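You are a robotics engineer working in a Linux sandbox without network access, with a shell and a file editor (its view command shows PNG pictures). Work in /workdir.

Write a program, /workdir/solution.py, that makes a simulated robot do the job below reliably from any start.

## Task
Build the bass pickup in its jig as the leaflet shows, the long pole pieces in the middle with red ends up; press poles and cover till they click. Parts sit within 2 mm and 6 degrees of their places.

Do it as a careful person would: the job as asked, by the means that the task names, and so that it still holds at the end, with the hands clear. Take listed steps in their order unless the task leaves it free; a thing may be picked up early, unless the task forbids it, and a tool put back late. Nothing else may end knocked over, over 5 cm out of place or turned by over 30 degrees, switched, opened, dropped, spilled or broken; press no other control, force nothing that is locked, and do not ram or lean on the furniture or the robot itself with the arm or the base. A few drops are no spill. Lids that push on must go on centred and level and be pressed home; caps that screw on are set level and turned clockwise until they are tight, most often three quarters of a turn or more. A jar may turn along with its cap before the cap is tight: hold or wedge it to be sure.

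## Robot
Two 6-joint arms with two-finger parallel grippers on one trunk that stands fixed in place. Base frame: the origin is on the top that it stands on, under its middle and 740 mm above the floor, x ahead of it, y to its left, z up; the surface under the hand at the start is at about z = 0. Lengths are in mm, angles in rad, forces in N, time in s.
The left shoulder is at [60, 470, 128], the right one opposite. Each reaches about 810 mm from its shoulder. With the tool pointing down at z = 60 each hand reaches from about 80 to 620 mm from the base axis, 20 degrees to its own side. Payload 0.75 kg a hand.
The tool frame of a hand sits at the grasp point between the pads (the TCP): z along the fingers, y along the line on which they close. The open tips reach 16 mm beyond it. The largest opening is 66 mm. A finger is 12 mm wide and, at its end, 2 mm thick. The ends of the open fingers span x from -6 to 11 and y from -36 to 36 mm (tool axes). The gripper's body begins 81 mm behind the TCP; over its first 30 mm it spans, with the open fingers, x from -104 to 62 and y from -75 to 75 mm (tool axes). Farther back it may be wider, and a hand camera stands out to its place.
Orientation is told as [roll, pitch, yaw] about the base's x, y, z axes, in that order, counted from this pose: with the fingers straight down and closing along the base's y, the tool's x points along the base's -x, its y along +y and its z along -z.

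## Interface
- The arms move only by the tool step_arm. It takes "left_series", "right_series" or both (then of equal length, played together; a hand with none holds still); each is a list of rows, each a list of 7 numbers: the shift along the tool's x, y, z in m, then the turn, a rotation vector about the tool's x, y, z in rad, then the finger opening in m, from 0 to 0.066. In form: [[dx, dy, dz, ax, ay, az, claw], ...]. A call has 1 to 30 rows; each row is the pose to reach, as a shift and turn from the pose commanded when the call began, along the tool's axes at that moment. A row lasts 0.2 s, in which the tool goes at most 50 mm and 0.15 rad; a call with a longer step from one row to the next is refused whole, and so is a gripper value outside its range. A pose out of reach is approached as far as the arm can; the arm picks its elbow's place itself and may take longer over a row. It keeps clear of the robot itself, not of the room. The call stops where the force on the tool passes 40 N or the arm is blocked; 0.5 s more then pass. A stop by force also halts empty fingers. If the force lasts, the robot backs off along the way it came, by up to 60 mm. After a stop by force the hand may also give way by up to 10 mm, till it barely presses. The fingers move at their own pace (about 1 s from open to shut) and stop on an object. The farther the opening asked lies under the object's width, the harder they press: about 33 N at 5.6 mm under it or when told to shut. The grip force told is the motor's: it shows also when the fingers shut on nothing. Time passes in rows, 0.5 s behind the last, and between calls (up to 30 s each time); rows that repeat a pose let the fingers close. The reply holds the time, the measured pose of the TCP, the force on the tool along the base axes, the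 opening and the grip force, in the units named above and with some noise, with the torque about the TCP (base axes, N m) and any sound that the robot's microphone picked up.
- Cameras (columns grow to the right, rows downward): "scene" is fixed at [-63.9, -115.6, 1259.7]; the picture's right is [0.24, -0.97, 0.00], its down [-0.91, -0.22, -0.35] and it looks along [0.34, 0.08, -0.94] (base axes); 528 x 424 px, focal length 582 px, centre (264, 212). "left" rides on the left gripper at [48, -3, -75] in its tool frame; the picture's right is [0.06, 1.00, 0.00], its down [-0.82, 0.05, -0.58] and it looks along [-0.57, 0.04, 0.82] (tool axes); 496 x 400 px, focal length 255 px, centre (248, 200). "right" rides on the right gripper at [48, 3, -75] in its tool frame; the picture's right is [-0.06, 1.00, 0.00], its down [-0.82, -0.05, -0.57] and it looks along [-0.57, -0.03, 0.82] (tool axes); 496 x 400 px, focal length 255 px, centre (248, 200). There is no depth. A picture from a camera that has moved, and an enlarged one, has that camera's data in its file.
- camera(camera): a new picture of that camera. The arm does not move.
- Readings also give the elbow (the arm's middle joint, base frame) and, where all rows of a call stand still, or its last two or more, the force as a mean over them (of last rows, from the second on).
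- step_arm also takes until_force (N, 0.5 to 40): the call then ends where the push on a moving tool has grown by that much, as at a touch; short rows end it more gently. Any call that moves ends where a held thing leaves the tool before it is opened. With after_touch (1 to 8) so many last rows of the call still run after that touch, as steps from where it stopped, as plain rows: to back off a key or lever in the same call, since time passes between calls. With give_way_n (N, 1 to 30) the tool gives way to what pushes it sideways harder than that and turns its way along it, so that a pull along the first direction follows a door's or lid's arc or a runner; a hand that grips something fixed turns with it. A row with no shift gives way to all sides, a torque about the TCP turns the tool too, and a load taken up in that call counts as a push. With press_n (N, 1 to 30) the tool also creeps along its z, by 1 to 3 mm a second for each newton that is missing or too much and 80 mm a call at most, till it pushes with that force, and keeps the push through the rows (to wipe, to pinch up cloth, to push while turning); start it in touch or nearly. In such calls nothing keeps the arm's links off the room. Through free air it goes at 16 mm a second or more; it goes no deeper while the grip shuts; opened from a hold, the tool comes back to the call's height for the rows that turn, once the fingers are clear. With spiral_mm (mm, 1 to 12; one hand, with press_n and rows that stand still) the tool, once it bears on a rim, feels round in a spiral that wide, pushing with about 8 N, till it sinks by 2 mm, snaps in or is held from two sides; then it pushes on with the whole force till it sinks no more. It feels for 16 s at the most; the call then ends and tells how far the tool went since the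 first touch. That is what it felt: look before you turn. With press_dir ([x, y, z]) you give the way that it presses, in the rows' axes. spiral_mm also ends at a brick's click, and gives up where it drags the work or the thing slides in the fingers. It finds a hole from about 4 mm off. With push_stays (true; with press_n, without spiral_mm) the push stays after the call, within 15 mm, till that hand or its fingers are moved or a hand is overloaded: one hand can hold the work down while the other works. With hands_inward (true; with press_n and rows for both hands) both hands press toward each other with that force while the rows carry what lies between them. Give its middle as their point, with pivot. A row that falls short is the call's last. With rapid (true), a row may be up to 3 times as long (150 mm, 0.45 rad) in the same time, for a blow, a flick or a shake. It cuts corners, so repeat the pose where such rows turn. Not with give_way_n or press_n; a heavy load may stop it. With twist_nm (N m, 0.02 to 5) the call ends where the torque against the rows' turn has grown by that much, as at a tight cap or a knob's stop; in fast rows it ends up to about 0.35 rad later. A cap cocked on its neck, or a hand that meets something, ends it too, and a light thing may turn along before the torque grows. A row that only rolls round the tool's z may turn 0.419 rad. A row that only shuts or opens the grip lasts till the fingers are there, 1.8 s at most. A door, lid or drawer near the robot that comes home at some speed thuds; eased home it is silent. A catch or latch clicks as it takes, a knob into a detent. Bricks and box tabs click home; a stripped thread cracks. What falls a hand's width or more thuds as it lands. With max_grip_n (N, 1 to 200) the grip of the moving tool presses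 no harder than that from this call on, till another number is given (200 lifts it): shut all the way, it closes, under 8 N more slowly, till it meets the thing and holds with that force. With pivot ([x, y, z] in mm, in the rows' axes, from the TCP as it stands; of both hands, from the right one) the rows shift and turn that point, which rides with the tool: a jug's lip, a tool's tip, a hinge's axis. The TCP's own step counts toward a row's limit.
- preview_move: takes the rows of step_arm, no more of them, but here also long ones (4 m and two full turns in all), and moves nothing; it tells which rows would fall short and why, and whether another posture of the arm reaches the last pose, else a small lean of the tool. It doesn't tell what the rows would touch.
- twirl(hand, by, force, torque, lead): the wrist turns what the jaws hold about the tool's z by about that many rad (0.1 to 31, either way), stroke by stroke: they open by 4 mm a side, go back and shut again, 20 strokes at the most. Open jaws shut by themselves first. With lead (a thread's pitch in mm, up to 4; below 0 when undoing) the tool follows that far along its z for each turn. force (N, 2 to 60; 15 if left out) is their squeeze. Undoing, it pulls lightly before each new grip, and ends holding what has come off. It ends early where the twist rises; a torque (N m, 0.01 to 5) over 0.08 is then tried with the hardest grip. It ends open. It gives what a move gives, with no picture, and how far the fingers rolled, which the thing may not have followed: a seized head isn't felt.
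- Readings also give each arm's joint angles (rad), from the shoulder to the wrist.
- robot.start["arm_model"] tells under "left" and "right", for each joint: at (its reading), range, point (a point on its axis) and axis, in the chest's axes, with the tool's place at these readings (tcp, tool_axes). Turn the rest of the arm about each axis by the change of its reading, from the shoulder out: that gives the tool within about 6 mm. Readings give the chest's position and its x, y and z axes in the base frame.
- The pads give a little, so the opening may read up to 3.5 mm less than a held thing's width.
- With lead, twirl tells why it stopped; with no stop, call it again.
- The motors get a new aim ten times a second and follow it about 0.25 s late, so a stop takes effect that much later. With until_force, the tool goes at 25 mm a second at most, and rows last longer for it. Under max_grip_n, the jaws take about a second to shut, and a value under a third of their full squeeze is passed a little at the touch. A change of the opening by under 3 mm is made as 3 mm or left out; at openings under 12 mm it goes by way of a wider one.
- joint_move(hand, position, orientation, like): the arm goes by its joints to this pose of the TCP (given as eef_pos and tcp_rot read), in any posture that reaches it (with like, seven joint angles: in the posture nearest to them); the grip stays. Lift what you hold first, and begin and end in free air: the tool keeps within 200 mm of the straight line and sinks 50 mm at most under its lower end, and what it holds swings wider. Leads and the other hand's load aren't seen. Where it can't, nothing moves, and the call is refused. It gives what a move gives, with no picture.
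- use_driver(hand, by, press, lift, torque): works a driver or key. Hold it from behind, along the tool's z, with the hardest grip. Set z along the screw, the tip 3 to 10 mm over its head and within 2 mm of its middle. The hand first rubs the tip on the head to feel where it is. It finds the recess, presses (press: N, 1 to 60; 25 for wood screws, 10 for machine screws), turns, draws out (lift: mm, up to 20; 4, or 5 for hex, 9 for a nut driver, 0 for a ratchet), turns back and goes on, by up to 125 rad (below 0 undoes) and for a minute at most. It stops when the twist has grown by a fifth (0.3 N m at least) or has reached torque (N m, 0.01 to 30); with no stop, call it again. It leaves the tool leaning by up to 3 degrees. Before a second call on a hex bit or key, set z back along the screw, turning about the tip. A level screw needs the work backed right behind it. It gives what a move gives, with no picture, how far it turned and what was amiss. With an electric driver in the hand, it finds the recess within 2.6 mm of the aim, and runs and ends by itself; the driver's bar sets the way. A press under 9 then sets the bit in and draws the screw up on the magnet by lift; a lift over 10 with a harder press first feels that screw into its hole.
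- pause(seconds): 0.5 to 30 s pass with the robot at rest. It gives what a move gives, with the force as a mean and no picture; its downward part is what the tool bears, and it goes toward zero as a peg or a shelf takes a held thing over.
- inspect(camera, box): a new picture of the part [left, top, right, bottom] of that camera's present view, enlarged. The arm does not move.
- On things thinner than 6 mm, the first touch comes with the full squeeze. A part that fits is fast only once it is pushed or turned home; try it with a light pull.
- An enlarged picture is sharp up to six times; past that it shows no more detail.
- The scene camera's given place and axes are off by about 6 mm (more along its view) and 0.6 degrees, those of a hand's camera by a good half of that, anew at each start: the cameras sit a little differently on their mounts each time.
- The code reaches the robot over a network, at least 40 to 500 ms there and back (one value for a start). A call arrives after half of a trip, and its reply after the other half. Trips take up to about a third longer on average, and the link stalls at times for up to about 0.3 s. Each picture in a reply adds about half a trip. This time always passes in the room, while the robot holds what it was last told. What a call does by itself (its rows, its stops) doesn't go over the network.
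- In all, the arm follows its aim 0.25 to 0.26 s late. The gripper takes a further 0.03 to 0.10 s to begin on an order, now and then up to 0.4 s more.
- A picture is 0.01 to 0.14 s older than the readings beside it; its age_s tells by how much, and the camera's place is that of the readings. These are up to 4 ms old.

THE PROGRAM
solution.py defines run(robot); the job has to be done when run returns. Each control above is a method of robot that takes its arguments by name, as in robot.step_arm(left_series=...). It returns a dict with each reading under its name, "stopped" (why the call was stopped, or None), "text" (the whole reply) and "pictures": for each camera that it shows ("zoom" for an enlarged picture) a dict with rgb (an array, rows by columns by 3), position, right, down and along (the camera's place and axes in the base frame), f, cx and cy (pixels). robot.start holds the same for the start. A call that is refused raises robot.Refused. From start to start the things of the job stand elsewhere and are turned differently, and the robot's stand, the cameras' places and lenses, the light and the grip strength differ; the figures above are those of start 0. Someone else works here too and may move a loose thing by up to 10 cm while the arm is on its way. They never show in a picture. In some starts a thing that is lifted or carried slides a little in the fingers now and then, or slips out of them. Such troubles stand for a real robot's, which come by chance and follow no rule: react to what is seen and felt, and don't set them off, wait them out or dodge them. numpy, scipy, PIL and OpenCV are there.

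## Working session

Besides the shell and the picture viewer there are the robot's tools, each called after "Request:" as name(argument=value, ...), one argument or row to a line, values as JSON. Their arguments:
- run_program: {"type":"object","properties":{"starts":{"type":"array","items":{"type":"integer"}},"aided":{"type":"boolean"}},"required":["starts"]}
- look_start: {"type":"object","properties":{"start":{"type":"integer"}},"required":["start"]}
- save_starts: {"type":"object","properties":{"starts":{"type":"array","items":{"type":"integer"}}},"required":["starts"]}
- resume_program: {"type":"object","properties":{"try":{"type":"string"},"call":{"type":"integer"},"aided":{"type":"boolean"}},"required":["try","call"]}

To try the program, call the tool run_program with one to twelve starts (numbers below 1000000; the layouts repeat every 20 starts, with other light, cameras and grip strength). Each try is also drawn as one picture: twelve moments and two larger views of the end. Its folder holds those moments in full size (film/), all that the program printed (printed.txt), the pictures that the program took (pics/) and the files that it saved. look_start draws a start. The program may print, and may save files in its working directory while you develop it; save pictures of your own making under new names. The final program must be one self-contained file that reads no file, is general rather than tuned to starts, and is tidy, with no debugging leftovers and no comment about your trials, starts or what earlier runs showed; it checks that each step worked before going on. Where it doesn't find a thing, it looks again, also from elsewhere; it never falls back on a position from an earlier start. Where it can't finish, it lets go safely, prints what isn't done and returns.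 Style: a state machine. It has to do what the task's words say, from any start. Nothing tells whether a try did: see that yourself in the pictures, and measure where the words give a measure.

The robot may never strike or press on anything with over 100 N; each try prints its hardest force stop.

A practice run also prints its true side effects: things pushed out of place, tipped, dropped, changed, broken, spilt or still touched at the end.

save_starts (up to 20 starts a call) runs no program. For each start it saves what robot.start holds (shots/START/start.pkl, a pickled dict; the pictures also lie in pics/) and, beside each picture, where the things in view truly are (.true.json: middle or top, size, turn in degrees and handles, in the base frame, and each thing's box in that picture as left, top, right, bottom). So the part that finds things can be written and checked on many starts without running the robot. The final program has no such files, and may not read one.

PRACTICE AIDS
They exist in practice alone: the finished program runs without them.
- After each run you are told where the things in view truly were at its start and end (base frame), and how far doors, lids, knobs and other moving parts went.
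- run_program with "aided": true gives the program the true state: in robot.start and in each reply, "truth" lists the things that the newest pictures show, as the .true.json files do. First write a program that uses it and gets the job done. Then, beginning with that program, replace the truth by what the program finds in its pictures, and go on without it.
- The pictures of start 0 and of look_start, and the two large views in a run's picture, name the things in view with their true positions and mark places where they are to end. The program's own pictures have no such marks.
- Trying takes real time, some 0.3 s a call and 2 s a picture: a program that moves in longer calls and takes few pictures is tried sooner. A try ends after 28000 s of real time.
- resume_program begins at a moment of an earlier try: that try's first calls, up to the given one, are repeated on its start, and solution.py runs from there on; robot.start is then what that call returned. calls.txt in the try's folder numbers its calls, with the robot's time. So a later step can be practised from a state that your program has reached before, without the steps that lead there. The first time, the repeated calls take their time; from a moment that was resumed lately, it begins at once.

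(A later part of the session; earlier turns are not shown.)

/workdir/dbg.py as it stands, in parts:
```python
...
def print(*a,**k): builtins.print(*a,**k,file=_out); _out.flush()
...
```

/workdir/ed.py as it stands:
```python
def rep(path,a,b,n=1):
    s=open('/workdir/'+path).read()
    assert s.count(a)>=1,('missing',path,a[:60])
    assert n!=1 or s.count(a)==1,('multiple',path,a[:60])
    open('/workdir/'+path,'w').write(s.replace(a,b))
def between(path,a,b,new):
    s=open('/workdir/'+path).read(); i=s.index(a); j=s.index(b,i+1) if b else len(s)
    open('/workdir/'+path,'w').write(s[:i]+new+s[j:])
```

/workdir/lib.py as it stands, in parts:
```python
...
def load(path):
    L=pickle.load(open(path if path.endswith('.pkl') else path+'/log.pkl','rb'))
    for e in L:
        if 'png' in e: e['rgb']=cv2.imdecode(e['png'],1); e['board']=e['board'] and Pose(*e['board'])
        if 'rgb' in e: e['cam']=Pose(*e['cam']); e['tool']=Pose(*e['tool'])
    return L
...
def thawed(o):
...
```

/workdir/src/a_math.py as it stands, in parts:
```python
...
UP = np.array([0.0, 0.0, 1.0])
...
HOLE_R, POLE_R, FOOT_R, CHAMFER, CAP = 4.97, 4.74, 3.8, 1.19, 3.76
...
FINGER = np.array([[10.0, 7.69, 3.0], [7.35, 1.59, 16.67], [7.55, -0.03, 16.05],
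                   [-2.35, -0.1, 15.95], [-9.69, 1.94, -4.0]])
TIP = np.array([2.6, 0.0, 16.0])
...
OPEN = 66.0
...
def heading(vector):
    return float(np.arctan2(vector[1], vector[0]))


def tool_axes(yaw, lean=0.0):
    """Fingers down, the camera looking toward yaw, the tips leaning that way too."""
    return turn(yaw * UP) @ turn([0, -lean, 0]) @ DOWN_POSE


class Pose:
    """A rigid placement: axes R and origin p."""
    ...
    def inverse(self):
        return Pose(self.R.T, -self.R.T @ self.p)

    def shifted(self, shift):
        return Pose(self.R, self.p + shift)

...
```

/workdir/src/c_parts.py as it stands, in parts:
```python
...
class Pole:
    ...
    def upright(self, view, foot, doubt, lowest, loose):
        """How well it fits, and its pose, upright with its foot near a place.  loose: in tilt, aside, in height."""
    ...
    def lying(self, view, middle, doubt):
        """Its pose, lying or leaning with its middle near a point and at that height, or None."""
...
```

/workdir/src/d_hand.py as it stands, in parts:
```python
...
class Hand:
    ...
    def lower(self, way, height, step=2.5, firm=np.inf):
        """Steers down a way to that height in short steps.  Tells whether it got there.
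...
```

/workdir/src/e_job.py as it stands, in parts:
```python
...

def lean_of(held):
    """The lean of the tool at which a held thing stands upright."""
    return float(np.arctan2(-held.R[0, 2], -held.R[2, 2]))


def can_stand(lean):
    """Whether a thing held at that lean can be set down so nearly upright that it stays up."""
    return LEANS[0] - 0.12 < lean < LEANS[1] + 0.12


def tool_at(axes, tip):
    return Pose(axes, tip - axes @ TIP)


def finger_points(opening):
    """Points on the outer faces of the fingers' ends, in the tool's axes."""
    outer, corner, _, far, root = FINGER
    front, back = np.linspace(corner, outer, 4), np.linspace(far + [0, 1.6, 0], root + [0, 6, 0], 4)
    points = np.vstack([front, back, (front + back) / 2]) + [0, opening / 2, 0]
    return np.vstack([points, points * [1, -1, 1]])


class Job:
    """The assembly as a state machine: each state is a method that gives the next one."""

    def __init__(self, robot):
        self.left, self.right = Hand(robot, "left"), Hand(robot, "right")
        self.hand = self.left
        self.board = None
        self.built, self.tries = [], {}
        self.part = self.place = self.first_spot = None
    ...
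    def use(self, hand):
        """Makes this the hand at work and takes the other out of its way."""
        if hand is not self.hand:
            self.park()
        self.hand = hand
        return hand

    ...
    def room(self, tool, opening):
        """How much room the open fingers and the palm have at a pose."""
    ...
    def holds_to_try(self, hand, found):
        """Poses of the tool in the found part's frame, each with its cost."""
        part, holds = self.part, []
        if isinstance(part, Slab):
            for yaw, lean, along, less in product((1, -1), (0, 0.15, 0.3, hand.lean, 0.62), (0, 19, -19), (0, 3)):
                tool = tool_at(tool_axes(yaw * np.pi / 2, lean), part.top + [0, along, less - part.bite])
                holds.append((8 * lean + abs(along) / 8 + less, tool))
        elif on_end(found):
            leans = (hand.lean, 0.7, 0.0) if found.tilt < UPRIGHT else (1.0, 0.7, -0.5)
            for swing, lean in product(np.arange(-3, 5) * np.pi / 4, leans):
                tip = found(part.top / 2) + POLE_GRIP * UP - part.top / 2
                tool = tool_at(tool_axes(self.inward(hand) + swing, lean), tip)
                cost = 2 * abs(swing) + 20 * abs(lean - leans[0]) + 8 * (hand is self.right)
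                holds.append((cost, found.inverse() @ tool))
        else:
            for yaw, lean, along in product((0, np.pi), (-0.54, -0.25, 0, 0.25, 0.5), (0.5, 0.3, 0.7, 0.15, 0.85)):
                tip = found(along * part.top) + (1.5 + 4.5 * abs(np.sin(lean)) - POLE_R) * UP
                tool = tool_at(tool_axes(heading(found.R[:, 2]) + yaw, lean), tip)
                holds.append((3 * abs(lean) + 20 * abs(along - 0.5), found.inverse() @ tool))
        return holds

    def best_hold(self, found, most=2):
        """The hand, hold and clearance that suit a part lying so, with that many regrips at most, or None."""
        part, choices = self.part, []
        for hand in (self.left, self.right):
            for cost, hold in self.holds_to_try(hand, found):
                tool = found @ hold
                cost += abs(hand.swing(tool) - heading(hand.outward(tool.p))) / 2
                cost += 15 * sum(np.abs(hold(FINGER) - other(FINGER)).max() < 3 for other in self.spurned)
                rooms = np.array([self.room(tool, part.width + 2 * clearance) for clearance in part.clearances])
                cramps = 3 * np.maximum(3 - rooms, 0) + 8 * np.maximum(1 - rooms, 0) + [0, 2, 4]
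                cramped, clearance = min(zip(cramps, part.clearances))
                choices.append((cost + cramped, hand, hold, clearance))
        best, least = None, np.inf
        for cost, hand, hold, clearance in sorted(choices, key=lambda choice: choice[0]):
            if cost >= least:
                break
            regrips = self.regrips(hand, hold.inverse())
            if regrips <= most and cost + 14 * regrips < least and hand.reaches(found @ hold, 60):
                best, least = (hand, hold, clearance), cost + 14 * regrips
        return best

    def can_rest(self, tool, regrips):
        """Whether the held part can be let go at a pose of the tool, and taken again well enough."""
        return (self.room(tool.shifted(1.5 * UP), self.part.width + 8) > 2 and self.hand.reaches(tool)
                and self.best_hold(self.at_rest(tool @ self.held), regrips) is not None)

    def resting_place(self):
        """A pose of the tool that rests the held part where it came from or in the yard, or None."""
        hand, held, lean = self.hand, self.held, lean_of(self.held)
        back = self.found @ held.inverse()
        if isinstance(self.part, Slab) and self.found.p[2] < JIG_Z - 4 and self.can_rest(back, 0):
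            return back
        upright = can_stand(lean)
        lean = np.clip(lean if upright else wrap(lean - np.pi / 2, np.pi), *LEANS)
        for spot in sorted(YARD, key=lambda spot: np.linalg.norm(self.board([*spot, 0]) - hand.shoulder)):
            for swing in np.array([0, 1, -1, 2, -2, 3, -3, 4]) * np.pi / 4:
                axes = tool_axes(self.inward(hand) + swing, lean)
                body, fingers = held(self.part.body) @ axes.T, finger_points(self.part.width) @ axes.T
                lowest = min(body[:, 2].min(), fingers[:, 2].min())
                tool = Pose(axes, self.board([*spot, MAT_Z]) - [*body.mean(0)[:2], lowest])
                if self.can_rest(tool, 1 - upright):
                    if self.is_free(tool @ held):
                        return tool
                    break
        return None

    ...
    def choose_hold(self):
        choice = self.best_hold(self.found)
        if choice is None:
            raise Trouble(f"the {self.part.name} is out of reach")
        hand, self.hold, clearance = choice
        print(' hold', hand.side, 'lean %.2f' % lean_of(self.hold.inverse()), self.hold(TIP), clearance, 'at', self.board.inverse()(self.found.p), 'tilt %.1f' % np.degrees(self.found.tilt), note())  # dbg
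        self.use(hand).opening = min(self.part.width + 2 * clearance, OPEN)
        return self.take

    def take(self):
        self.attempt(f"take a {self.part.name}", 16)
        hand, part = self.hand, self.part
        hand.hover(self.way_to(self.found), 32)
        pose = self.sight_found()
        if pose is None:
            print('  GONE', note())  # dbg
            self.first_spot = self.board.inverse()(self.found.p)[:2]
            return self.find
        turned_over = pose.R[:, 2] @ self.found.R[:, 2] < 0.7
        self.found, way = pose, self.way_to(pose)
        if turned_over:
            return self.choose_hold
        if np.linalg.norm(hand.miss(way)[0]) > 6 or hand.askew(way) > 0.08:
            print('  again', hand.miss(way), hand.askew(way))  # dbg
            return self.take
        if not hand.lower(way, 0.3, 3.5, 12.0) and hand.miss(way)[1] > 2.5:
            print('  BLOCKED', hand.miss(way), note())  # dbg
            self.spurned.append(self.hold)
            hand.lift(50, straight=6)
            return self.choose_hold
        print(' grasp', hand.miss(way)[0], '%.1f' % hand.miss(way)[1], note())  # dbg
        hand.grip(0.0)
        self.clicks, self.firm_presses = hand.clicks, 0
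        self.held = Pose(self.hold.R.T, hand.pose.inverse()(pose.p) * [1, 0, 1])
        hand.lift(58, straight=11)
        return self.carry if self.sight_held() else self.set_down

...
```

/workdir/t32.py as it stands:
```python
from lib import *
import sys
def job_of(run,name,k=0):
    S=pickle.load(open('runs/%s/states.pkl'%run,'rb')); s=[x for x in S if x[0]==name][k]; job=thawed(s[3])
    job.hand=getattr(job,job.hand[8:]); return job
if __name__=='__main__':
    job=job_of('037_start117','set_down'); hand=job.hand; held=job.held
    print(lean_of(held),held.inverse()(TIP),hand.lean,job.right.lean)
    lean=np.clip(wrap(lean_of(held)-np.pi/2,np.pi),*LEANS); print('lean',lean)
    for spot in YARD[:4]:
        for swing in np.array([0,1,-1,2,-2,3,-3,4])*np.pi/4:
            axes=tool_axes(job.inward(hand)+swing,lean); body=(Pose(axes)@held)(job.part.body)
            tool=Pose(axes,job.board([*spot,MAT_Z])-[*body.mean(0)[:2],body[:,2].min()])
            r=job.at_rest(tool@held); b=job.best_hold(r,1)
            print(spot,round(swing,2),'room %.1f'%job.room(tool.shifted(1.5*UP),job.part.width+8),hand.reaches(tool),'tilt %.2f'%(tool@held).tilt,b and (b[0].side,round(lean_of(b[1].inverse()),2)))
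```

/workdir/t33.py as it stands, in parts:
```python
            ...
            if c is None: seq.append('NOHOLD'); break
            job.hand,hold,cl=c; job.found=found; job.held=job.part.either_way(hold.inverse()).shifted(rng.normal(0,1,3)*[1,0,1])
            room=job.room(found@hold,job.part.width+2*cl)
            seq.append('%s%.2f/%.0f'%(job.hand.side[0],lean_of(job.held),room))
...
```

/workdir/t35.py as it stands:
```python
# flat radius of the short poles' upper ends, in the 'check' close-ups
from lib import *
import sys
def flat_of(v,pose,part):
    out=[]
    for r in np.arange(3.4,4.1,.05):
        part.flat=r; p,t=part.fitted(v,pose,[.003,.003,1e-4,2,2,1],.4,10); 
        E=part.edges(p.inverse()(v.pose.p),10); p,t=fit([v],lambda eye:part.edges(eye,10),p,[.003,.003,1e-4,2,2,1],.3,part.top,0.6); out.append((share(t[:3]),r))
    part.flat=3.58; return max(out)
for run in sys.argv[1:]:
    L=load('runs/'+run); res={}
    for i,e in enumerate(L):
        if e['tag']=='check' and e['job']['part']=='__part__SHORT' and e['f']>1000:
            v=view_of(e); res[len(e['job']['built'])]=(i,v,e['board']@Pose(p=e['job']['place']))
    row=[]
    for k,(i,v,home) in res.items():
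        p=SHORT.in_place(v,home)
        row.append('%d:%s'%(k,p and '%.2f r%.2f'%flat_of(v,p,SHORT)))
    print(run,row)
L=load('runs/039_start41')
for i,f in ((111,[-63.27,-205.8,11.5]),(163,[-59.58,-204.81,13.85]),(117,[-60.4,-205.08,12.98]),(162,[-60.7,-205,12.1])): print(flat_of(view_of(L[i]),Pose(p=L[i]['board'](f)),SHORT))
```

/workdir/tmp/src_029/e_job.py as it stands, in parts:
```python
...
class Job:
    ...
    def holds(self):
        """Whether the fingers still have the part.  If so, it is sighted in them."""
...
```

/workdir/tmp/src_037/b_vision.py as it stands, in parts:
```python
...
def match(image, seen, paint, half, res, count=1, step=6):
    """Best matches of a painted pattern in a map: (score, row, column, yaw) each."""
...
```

Request:
run_program(
  starts=[41,45,118,53],
)

```text
start 41: the program ran to its end; ended at 621 s after 619 calls; force stops 0; side effects: none; picture: runs/040_start41/film.png
truly, at the start (base frame, mm): pickup coil middle [455.0, 8.0, 18.0], turned -61.0 degrees; pickup coil middle [449.0, -99.0, 18.0], turned -15.0 degrees; short pole piece middle [380.0, 165.0, 23.0], turned -90.0 degrees; long pole piece middle [425.0, 165.0, 25.0], turned -90.0 degrees; long pole piece middle [335.0, 165.0, 25.0], turned -90.0 degrees; short pole piece middle [380.0, 81.0, 23.0], turned -90.0 degrees; short pole piece middle [425.0, 81.0, 23.0], turned -90.0 degrees; long pole piece middle [380.0, 123.0, 25.0], turned -90.0 degrees; long pole piece middle [425.0, 123.0, 25.0], turned -90.0 degrees; short pole piece middle [335.0, 123.0, 23.0], turned -90.0 degrees; pickup cover middle [226.0, -181.0, 22.0], turned -127.0 degrees; pickup baseplate middle [345.0, -50.0, 29.0], turned -90.0 degrees; pickup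 project board middle [365.0, -50.0, 16.0], turned -90.0 degrees; pickup leaflet middle [627.0, -70.0, 133.0], turned -90.0 degrees; tour t-shirt middle [364.0, 436.0, 35.0], its own corners (two of the hem, then the upper outer ends) [[388.0, 376.0, 1.0], [341.0, 427.0, 1.0], [375.0, 542.0, 1.0], [403.0, 460.0, 1.0]], the middle of its top edge [386.0, 452.0, 77.0], 17% lying open
truly, at the end (base frame, mm): pickup coil middle [455.0, 8.0, 18.0], turned -61.0 degrees; pickup coil middle [449.0, -99.0, 18.0], turned -15.0 degrees; short pole piece middle [357.0, -79.0, 39.0], turned 106.0 degrees; short pole piece middle [357.0, -22.0, 39.0], turned -90.0 degrees; short pole piece middle [332.0, -21.0, 39.0], turned -95.0 degrees; short pole piece middle [332.0, -78.0, 39.0], turned -88.0 degrees; pickup cover middle [226.0, -181.0, 22.0], turned -127.0 degrees; tour t-shirt middle [364.0, 436.0, 35.0], its own corners (two of the hem, then the upper outer ends) [[388.0, 376.0, 1.0], [341.0, 427.0, 1.0], [375.0, 542.0, 1.0], [403.0, 460.0, 1.0]], the middle of its top edge [386.0, 452.0, 77.0], 17% lying open; orange patch plug middle [292.0, -489.0, 7.0], turned 172.0 degrees; orange patch plug middle [328.0, -489.0, 7.0], turned 11.0 degrees; red patch plug middle [253.0, -489.0, 7.0], turned 8.0 degrees; red patch plug middle [217.0, -489.0, 7.0], turned 155.0 degrees; orange patch lead middle [310.0, -600.0, 3.0]; red patch lead middle [235.0, -600.0, 3.0]; pickup baseplate middle [345.0, -50.0, 29.0], turned -90.0 degrees; pickup project board middle [365.0, -50.0, 16.0], turned -90.0 degrees

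start 45: the program ran to its end; ended at 770 s after 794 calls; force stops 0; side effects: none; picture: runs/040_start45/film.png
truly, at the start (base frame, mm): pickup coil middle [452.0, 27.0, 18.0], turned 11.0 degrees; pickup coil middle [468.0, -190.0, 18.0], turned 105.0 degrees; short pole piece middle [380.0, 215.0, 23.0], turned -90.0 degrees; long pole piece middle [425.0, 215.0, 25.0], turned -90.0 degrees; long pole piece middle [335.0, 215.0, 25.0], turned -90.0 degrees; short pole piece middle [380.0, 131.0, 23.0], turned -90.0 degrees; short pole piece middle [425.0, 131.0, 23.0], turned -90.0 degrees; long pole piece middle [380.0, 173.0, 25.0], turned -90.0 degrees; long pole piece middle [425.0, 173.0, 25.0], turned -90.0 degrees; short pole piece middle [335.0, 173.0, 23.0], turned -90.0 degrees; pickup cover middle [205.0, -116.0, 18.0], turned 111.0 degrees; pickup baseplate middle [345.0, 0.0, 29.0], turned -90.0 degrees; pickup project board middle [365.0, 0.0, 16.0], turned -90.0 degrees; pickup leaflet middle [636.0, -20.0, 133.0], turned -90.0 degrees; tour t-shirt middle [364.0, 486.0, 35.0], its own corners (two of the hem, then the upper outer ends) [[388.0, 426.0, 1.0], [341.0, 477.0, 1.0], [375.0, 592.0, 1.0], [403.0, 510.0, 1.0]], the middle of its top edge [386.0, 502.0, 77.0], 17% lying open
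truly, at the end (base frame, mm): pickup coil middle [452.0, 27.0, 18.0], turned 11.0 degrees; pickup coil middle [468.0, -190.0, 18.0], turned 105.0 degrees; short pole piece middle [357.0, 29.0, 39.0], turned 53.0 degrees; long pole piece middle [425.0, 215.0, 25.0], turned -90.0 degrees; long pole piece middle [335.0, 215.0, 25.0], turned -90.0 degrees; short pole piece middle [332.0, 29.0, 39.0], turned 79.0 degrees; short pole piece middle [332.0, -28.0, 39.0], turned -90.0 degrees; long pole piece middle [380.0, 173.0, 25.0], turned -90.0 degrees; long pole piece middle [425.0, 173.0, 25.0], turned -90.0 degrees; short pole piece middle [357.0, -28.0, 39.0], turned 54.0 degrees; pickup cover middle [204.0, -116.0, 18.0], turned 111.0 degrees; tour t-shirt middle [364.0, 486.0, 35.0], its own corners (two of the hem, then the upper outer ends) [[388.0, 426.0, 1.0], [341.0, 477.0, 1.0], [375.0, 592.0, 1.0], [403.0, 510.0, 1.0]], the middle of its top edge [386.0, 502.0, 77.0], 17% lying open; orange patch plug middle [292.0, -439.0, 7.0], turned 172.0 degrees; red patch plug middle [253.0, -439.0, 7.0], turned 8.0 degrees; orange patch plug middle [328.0, -439.0, 7.0], turned 11.0 degrees; orange patch lead middle [310.0, -550.0, 3.0]

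start 118: the program ran to its end; ended at 1327 s after 1115 calls; force stops 0; side effects: none; picture: runs/040_start118/film.png
truly, at the start (base frame, mm): pickup coil middle [432.0, -126.0, 18.0], turned -110.0 degrees; pickup coil middle [358.0, -309.0, 18.0], turned -153.0 degrees; short pole piece middle [330.0, 115.0, 23.0], turned -90.0 degrees; long pole piece middle [375.0, 115.0, 25.0], turned -90.0 degrees; long pole piece middle [285.0, 115.0, 25.0], turned -90.0 degrees; short pole piece middle [330.0, 31.0, 23.0], turned -90.0 degrees; short pole piece middle [375.0, 31.0, 23.0], turned -90.0 degrees; long pole piece middle [330.0, 73.0, 25.0], turned -90.0 degrees; long pole piece middle [375.0, 73.0, 25.0], turned -90.0 degrees; short pole piece middle [285.0, 73.0, 23.0], turned -90.0 degrees; pickup cover middle [235.0, -367.0, 20.0], turned -88.0 degrees; pickup baseplate middle [295.0, -100.0, 29.0], turned -90.0 degrees; pickup project board middle [315.0, -100.0, 16.0], turned -90.0 degrees; pickup leaflet middle [588.0, -174.0, 133.0], turned -91.0 degrees; tour t-shirt middle [314.0, 386.0, 35.0], its own corners (two of the hem, then the upper outer ends) [[338.0, 326.0, 1.0], [291.0, 377.0, 1.0], [325.0, 492.0, 1.0], [353.0, 410.0, 1.0]], the middle of its top edge [336.0, 402.0, 77.0], 17% lying open
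truly, at the end (base frame, mm): pickup coil middle [433.0, -126.0, 18.0], turned -111.0 degrees; pickup coil middle [359.0, -309.0, 18.0], turned -153.0 degrees; short pole piece middle [345.0, 2.0, 17.0], turned -88.0 degrees; long pole piece middle [376.0, 115.0, 25.0], turned -90.0 degrees; long pole piece middle [286.0, 115.0, 25.0], turned -90.0 degrees; short pole piece middle [421.0, -102.0, 17.0], turned 141.0 degrees; short pole piece middle [376.0, 31.0, 23.0], turned -90.0 degrees; long pole piece middle [331.0, 73.0, 25.0], turned -90.0 degrees; long pole piece middle [376.0, 73.0, 25.0], turned -90.0 degrees; short pole piece middle [308.0, -129.0, 39.0], turned -80.0 degrees; pickup cover middle [235.0, -368.0, 20.0], turned -89.0 degrees; tour t-shirt middle [314.0, 386.0, 35.0], its own corners (two of the hem, then the upper outer ends) [[338.0, 326.0, 1.0], [291.0, 377.0, 1.0], [325.0, 492.0, 1.0], [353.0, 410.0, 1.0]], the middle of its top edge [336.0, 402.0, 77.0], 17% lying open; pickup baseplate middle [296.0, -100.0, 29.0], turned -90.0 degrees; orange patch plug middle [278.0, -539.0, 7.0], turned 11.0 degrees; pickup project board middle [316.0, -100.0, 16.0], turned -90.0 degrees; pickup leaflet middle [588.0, -174.0, 133.0], turned -91.0 degrees

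start 53: the program ran to its end; ended at 954 s after 958 calls; force stops 0; side effects: none; picture: runs/040_start53/film.png
truly, at the start (base frame, mm): pickup coil middle [463.0, 17.0, 18.0], turned 123.0 degrees; pickup coil middle [378.0, -215.0, 18.0], turned -95.0 degrees; short pole piece middle [380.0, 165.0, 23.0], turned -90.0 degrees; long pole piece middle [425.0, 165.0, 25.0], turned -90.0 degrees; long pole piece middle [335.0, 165.0, 25.0], turned -90.0 degrees; short pole piece middle [380.0, 81.0, 23.0], turned -90.0 degrees; short pole piece middle [425.0, 81.0, 23.0], turned -90.0 degrees; long pole piece middle [380.0, 123.0, 25.0], turned -90.0 degrees; long pole piece middle [425.0, 123.0, 25.0], turned -90.0 degrees; short pole piece middle [335.0, 123.0, 23.0], turned -90.0 degrees; pickup cover middle [227.0, -170.0, 22.0], turned 89.0 degrees; pickup baseplate middle [345.0, -50.0, 29.0], turned -90.0 degrees; pickup project board middle [365.0, -50.0, 16.0], turned -90.0 degrees; tour t-shirt middle [364.0, 436.0, 35.0], its own corners (two of the hem, then the upper outer ends) [[388.0, 376.0, 1.0], [341.0, 427.0, 1.0], [375.0, 542.0, 1.0], [403.0, 460.0, 1.0]], the middle of its top edge [386.0, 452.0, 77.0], 17% lying open; pickup leaflet middle [622.0, -22.0, 133.0], turned -89.0 degrees
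truly, at the end (base frame, mm): pickup coil middle [464.0, 15.0, 18.0], turned 124.0 degrees; pickup coil middle [378.0, -215.0, 18.0], turned -95.0 degrees; short pole piece middle [357.0, -78.0, 39.0], turned 168.0 degrees; long pole piece middle [424.0, 165.0, 25.0], turned -90.0 degrees; long pole piece middle [334.0, 165.0, 25.0], turned -90.0 degrees; short pole piece middle [357.0, -21.0, 39.0], turned -14.0 degrees; short pole piece middle [332.0, -21.0, 39.0], turned -93.0 degrees; long pole piece middle [379.0, 123.0, 25.0], turned -90.0 degrees; long pole piece middle [424.0, 123.0, 25.0], turned -90.0 degrees; short pole piece middle [332.0, -78.0, 39.0], turned -87.0 degrees; pickup cover middle [227.0, -170.0, 22.0], turned 89.0 degrees; tour t-shirt middle [364.0, 436.0, 35.0], its own corners (two of the hem, then the upper outer ends) [[388.0, 376.0, 1.0], [341.0, 427.0, 1.0], [375.0, 542.0, 1.0], [403.0, 460.0, 1.0]], the middle of its top edge [386.0, 452.0, 77.0], 17% lying open; orange patch plug middle [292.0, -489.0, 7.0], turned 172.0 degrees; red patch plug middle [253.0, -489.0, 7.0], turned 8.0 degrees; orange patch plug middle [328.0, -489.0, 7.0], turned 11.0 degrees; pickup baseplate middle [344.0, -49.0, 29.0], turned -90.0 degrees
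```

```bash
cd /workdir && cat > ev.py <<'P'
# ev.py RUN_startS : terse event list
import sys,re
for d in sys.argv[1:]:
    out=[]
    for l in open('runs/%s/dbg.txt'%d):
        if m:=re.match(r'PART (\d+)',l): out.append('\n P'+m[1])
        elif m:=re.search(r'hold (\w)\w+ lean (\S+) .* at \[\s*(\S+)\s+(\S+)\s+(\S+?)\s*\] tilt (\S+) #(\d+)',l): out.append('h%s%.1f(%.0f,%.0f,%.0f t%.0f)#%s'%(m[1],*map(float,m.groups()[1:6]),m[7]))
        else:
            for w in ('DROP','SETDOWN','GONE','MISS','LOST','BLOCKED','NOT THERE','ADRIFT','RELOCATE','CLICK','DONE'):
                if w in l and 'DROPS' not in l: out.append(w.lower()[:4])
            if 'TROUBLE' in l or 'Error' in l: out.append(l.strip())
    print(d,' '.join(out))
P
python3 ev.py 040_start41 040_start45 040_start53 040_start118; python3 t35.py 040_start41 040_start45 040_start53 | head -3
```

```text
040_start41 
 P4 hl0.5(35,215,12 t0)#14 drop lost not  hl1.0(30,83,17 t90)#28 setd hl0.5(-80,199,12 t0)#33 clic 
 P5 hl0.5(-10,173,12 t0)#48 miss clic 
 P6 hl0.5(35,131,12 t0)#67 clic 
 P7 hl0.5(80,131,12 t0)#81 drop lost not  hl0.5(49,87,12 t0)#90 clic done
040_start45 
 P4 hl0.3(-10,173,12 t0)#14 drop lost not  hl1.0(3,76,17 t90)#25 setd hl0.3(-80,200,12 t0)#30 clic 
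 P5 hl0.3(80,131,12 t0)#46 miss clic 
 P6 hl0.3(35,215,12 t0)#71 drop lost not  hl1.0(17,151,27 t90)#82 setd hl0.3(-80,199,12 t0)#87 clic 
 P7 hl0.3(35,131,12 t0)#110 drop lost not  hl1.0(-105,93,17 t90)#120 setd hl0.3(-79,200,12 t0)#125 clic done
040_start53 
 P4 hl0.5(35,215,12 t0)#14 drop lost not  hr2.1(76,96,17 t90)#24 gone hr1.7(75,96,16 t68)#32 setd hr1.0(-60,-211,17 t90)#37 setd hr0.3(-61,-199,12 t0)#42 clic 
 P5 hl0.5(-10,173,12 t0)#56 clic 
 P6 hl0.5(35,131,12 t0)#71 drop lost not  hl-1.8(2,119,27 t90)#85 setd hl1.0(-80,189,17 t90)#91 setd hl0.5(-81,199,12 t0)#96 hl-2.1(-82,198,32 t180)#97 setd hl1.0(-81,190,17 t90)#102 setd hl0.5(-80,199,12 t0)#107 clic 
 P7 hl0.5(80,131,12 t0)#123 drop lost not  hl0.5(49,86,12 t0)#133 clic done
040_start118 
 P4 hl0.6(35,215,12 t0)#14 drop lost not  hr1.8(39,102,17 t90)#27 bloc hl-2.1(39,101,17 t90)#29 bloc hr1.6(38,103,17 t90)#31 bloc hr1.8(38,103,17 t90)#34 bloc hl-2.1(38,102,17 t90)#36 bloc hl-1.6(38,102,17 t90)#38 bloc hl-1.8(39,102,17 t90)#40 bloc hr1.8(38,102,17 t90)#42 bloc hl-2.1(39,102,17 t90)#44 bloc hl-1.6(38,102,17 t90)#46 bloc hl-1.8(38,102,17 t90)#48 bloc hr1.6(38,102,17 t90)#50 bloc hr1.8(39,102,17 t90)#52 bloc hl-1.6(39,102,17 t90)#54 gone hl0.6(-10,173,12 t0)#59 miss clic 
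 P5 hl0.6(35,131,12 t0)#81 drop lost not  hr1.8(38,102,17 t90)#90 bloc hl-2.1(38,102,17 t90)#92 bloc hr2.1(38,104,17 t90)#94 bloc hl-1.6(38,102,17 t90)#96 bloc hr1.8(38,102,17 t90)#98 bloc hl-1.8(38,102,17 t90)#100 bloc hl-2.1(38,102,17 t90)#102 bloc hr1.6(38,103,17 t90)#104 bloc hr1.8(38,102,17 t90)#106 bloc hl-2.1(38,102,17 t90)#108 bloc hl-1.6(38,102,17 t90)#110 bloc hl-1.8(38,102,17 t90)#112 bloc hr1.6(38,102,17 t90)#114 bloc hl-1.6(38,102,17 t90)#116 bloc hr1.8(38,102,17 t90)#118 bloc hl-1.8(38,102,17 t90)#121 TROUBLE too many tries to take a short pole ['take'] #121 t1295
040_start41 ['4:0.94 r3.55', '5:0.87 r3.55', '6:0.98 r3.55', '7:1.00 r3.55']
040_start45 ['4:0.90 r3.50', '5:0.89 r3.50', '6:0.90 r3.50', '7:0.95 r3.50']
040_start53 ['4:0.98 r3.50', '5:0.92 r3.50', '6:1.00 r3.55', '7:1.00 r3.55']
```

```bash
cd /workdir && python3 - <<'P'
from ed import *
between('src/e_job.py','def lean_of(held):','def can_stand','''def by_ends(held):
    return abs(held.R[1, 2]) > 0.7


def lean_of(held):
    """The lean of the tool at which a held thing stands upright.  One held by its ends counts as lying."""
    return np.pi / 2 if by_ends(held) else float(np.arctan2(-held.R[0, 2], -held.R[2, 2]))


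''')
between('src/e_job.py','def finger_points(opening):','class Job:','''def finger_points(opening):
    """Points on the outer and inner faces of the fingers' ends, in the tool's axes."""
    outer, corner, _, far, root = FINGER
    front, back = np.linspace(corner, outer, 4), np.linspace(far + [0, 1.6, 0], root + [0, 6, 0], 4)
    face = np.vstack([front, back, (front + back) / 2])
    points = np.vstack([face, face * [1, 0, 1]]) + [0, opening / 2, 0]
    return np.vstack([points, points * [1, -1, 1]])


''')
rep('src/e_job.py','''                holds.append((3 * abs(lean) + 20 * abs(along - 0.5), found.inverse() @ tool))
''','''                holds.append((3 * abs(lean) + 20 * abs(along - 0.5), found.inverse() @ tool))
            for yaw, lean, aside in product((1, -1), (0, 0.3), (0, 2.5, -2.5)):
                axes = tool_axes(heading(found.R[:, 2]) + yaw * np.pi / 2, lean)
                tool = tool_at(axes, found(part.top / 2) + aside * axes[:, 0] + (2 + 4.5 * lean - POLE_R) * UP)
                holds.append((20 + abs(aside), found.inverse() @ tool))
''')
between('src/e_job.py','''                cost += 15 * sum(''','''        best, least = None''','''                cost += 15 * sum(np.abs(hold(FINGER) - other(FINGER)).max() < 3 for other in self.spurned)
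                cost += 8 * sum(abs(hold.R[:, 1] @ other.R[:, 1]) > 0.9 for other in self.spurned)
                span = part.height if by_ends(hold.inverse()) else part.width
                openings = np.minimum(span + 2 * np.array(part.clearances), OPEN)
                rooms = np.array([self.room(tool, opening) for opening in openings])
                cramps = 3 * np.maximum(3 - rooms, 0) + 8 * np.maximum(1 - rooms, 0) + [0, 2, 4]
                choices.append((cost + cramps.min(), hand, hold, openings[np.argmin(cramps)]))
''')
rep('src/e_job.py','The hand, hold and clearance that','The hand, hold and opening that')
rep('src/e_job.py','for cost, hand, hold, clearance in sorted','for cost, hand, hold, opening in sorted')
rep('src/e_job.py','best, least = (hand, hold, clearance),','best, least = (hand, hold, opening),')
rep('src/e_job.py','hand, self.hold, clearance = choice','hand, self.hold, opening = choice')
rep('src/e_job.py','self.hold(TIP), clearance,','self.hold(TIP), round(opening), "ENDS" * by_ends(self.hold.inverse()),')
rep('src/e_job.py','self.use(hand).opening = min(self.part.width + 2 * clearance, OPEN)','self.use(hand).opening = opening')
rep('src/e_job.py','self.room(tool.shifted(1.5 * UP), self.part.width + 8) > 2','self.room(tool.shifted(1.5 * UP), self.hand.gap + 9) > 2')
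rep('src/e_job.py','finger_points(self.part.width) @ axes.T','finger_points(hand.gap) @ axes.T')
rep('src/e_job.py','''        self.held = Pose(self.hold.R.T, hand.pose.inverse()(pose.p) * [1, 0, 1])
''','''        middle = hand.pose.inverse()(pose(part.top / 2)) * [1, 0, 1]
        self.held = Pose(self.hold.R.T, middle - self.hold.R.T @ part.top / 2)
''')
P
sed -i 's/"ENDS" \* by_ends/"ENDS" * bool(by_ends/; s/bool(by_ends(self.hold.inverse()),/bool(by_ends(self.hold.inverse())),/' src/e_job.py
cat > t38.py <<'P'
from t32 import *
def show(job,found,tag):
    c=job.best_hold(found); h=c[1].inverse()
    return '%s %s lean %.2f ends %d tip %s open %.1f room %.1f'%(tag,c[0].side,lean_of(h),by_ends(h),c[1](TIP),c[2],job.room(found@c[1],c[2]))
for run,k in (('040_start118',1),('039_start53',3),('038_start117',3),('040_start53',1)):
    job=job_of(run,'choose_hold',k); print(show(job,job.found,run))
# the choices of the ordinary runs stay as they were
n=d=0
for r in sorted(glob.glob('runs/037_start*')):
    S=pickle.load(open(r+'/states.pkl','rb'))
    for a,b in zip(S,S[1:]):
        if a[0]=='choose_hold' and b[0]=='take':
            job=thawed(a[3]); job.hand=getattr(job,job.hand[8:]); after=thawed(b[3]); c=job.best_hold(job.found); n+=1
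            old=getattr(after,after.hand[8:])
            if np.abs(c[1](FINGER)-after.hold(FINGER)).max()>.1 or abs(c[2]-old.opening)>.1: d+=1; print(r,len(job.built),show(job,job.found,''),'was',old.side,'%.2f'%lean_of(after.hold.inverse()),old.opening)
print(n,d)
P
python3 t38.py; sed -i 's/job.hand,hold,cl=c; job.found=found; job.held=job.part.either_way(hold.inverse())/job.hand,hold,cl=c; job.hand.gap=8.3; job.found=found; job.held=hold.inverse()/; s/job.part.width+2\*cl/cl/' t33.py; python3 t33.py
```

```text
040_start118 right lean 1.57 ends 1 tip [-2.13  2.39 11.  ] open 38.0 room 1.7
039_start53 left lean 1.57 ends 1 tip [-1.39  0.   13.  ] open 42.0 room 3.9
038_start117 left lean 2.07 ends 0 tip [-1.08  0.   13.  ] open 18.5 room 2.4
040_start53 right lean 2.07 ends 0 tip [-1.08 -0.    3.3 ] open 13.5 room 1.5
131 0
Counter({(2, False): 66, (3, False): 24})
```

```bash
cd /workdir && cat build.sh && ls && wc -l src/*.py
```

```text
#!/bin/bash
# build.sh [experiment files]: solution.py = src parts + given files; no files: the clean final build
cd /workdir
python3 - "$@" <<'P'
import glob,sys
final=len(sys.argv)==1
fs=sorted(glob.glob('src/[a-z]_*.py' if final else 'src/[a-y]_*.py'))+sys.argv[1:]
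s='\n\n'.join(open(f).read().rstrip('\n')+'\n' for f in fs)
if final: s=''.join(l for l in s.splitlines(True) if not l.rstrip().endswith('# dbg'))
open('solution.py','w').write(s)
compile(s,'s','exec')
P
an1.py
an10.py
an11.py
an12.py
an13.py
an14.py
an2.py
an3.py
an4.py
an5.py
an6.py
an7.py
an8.py
an9.py
base.py
build.sh
dbg.py
dbgd1.py
dbgd2.py
dbgd3.py
dbgdrop.py
dbgrun.py
dbgrun4.py
dbgrun8.py
dbgslab.py
e1.py
e2.py
e3.py
e4.py
e5.py
e6.py
e7.py
ed.py
ev.py
exp.py
kin.py
lib.py
mont.py
mv.py
ov.py
ov2.py
pics
plot.py
resume.pkl
resume.py
runs
sh.py
shots
show.py
sm.py
solution.py
src
start0
t1.py
t10.py
t11.py
t12.py
t13.py
t14.py
t15.py
t16.py
t17.py
t18.py
t19.py
t2.py
t20.py
t21.py
t22.py
t23.py
t24.py
t25.py
t26.py
t27.py
t28.py
t29.py
t3.py
t30.py
t31.py
t32.py
t33.py
t34.py
t35.py
t36.py
t37.py
t38.py
t4.py
t5.py
t6.py
t7.py
t8.py
t9.py
tmp
vis0.py
  126 src/a_math.py
  252 src/b_vision.py
  488 src/c_parts.py
  310 src/d_hand.py
  562 src/e_job.py
   10 src/z_run.py
 1748 total
```

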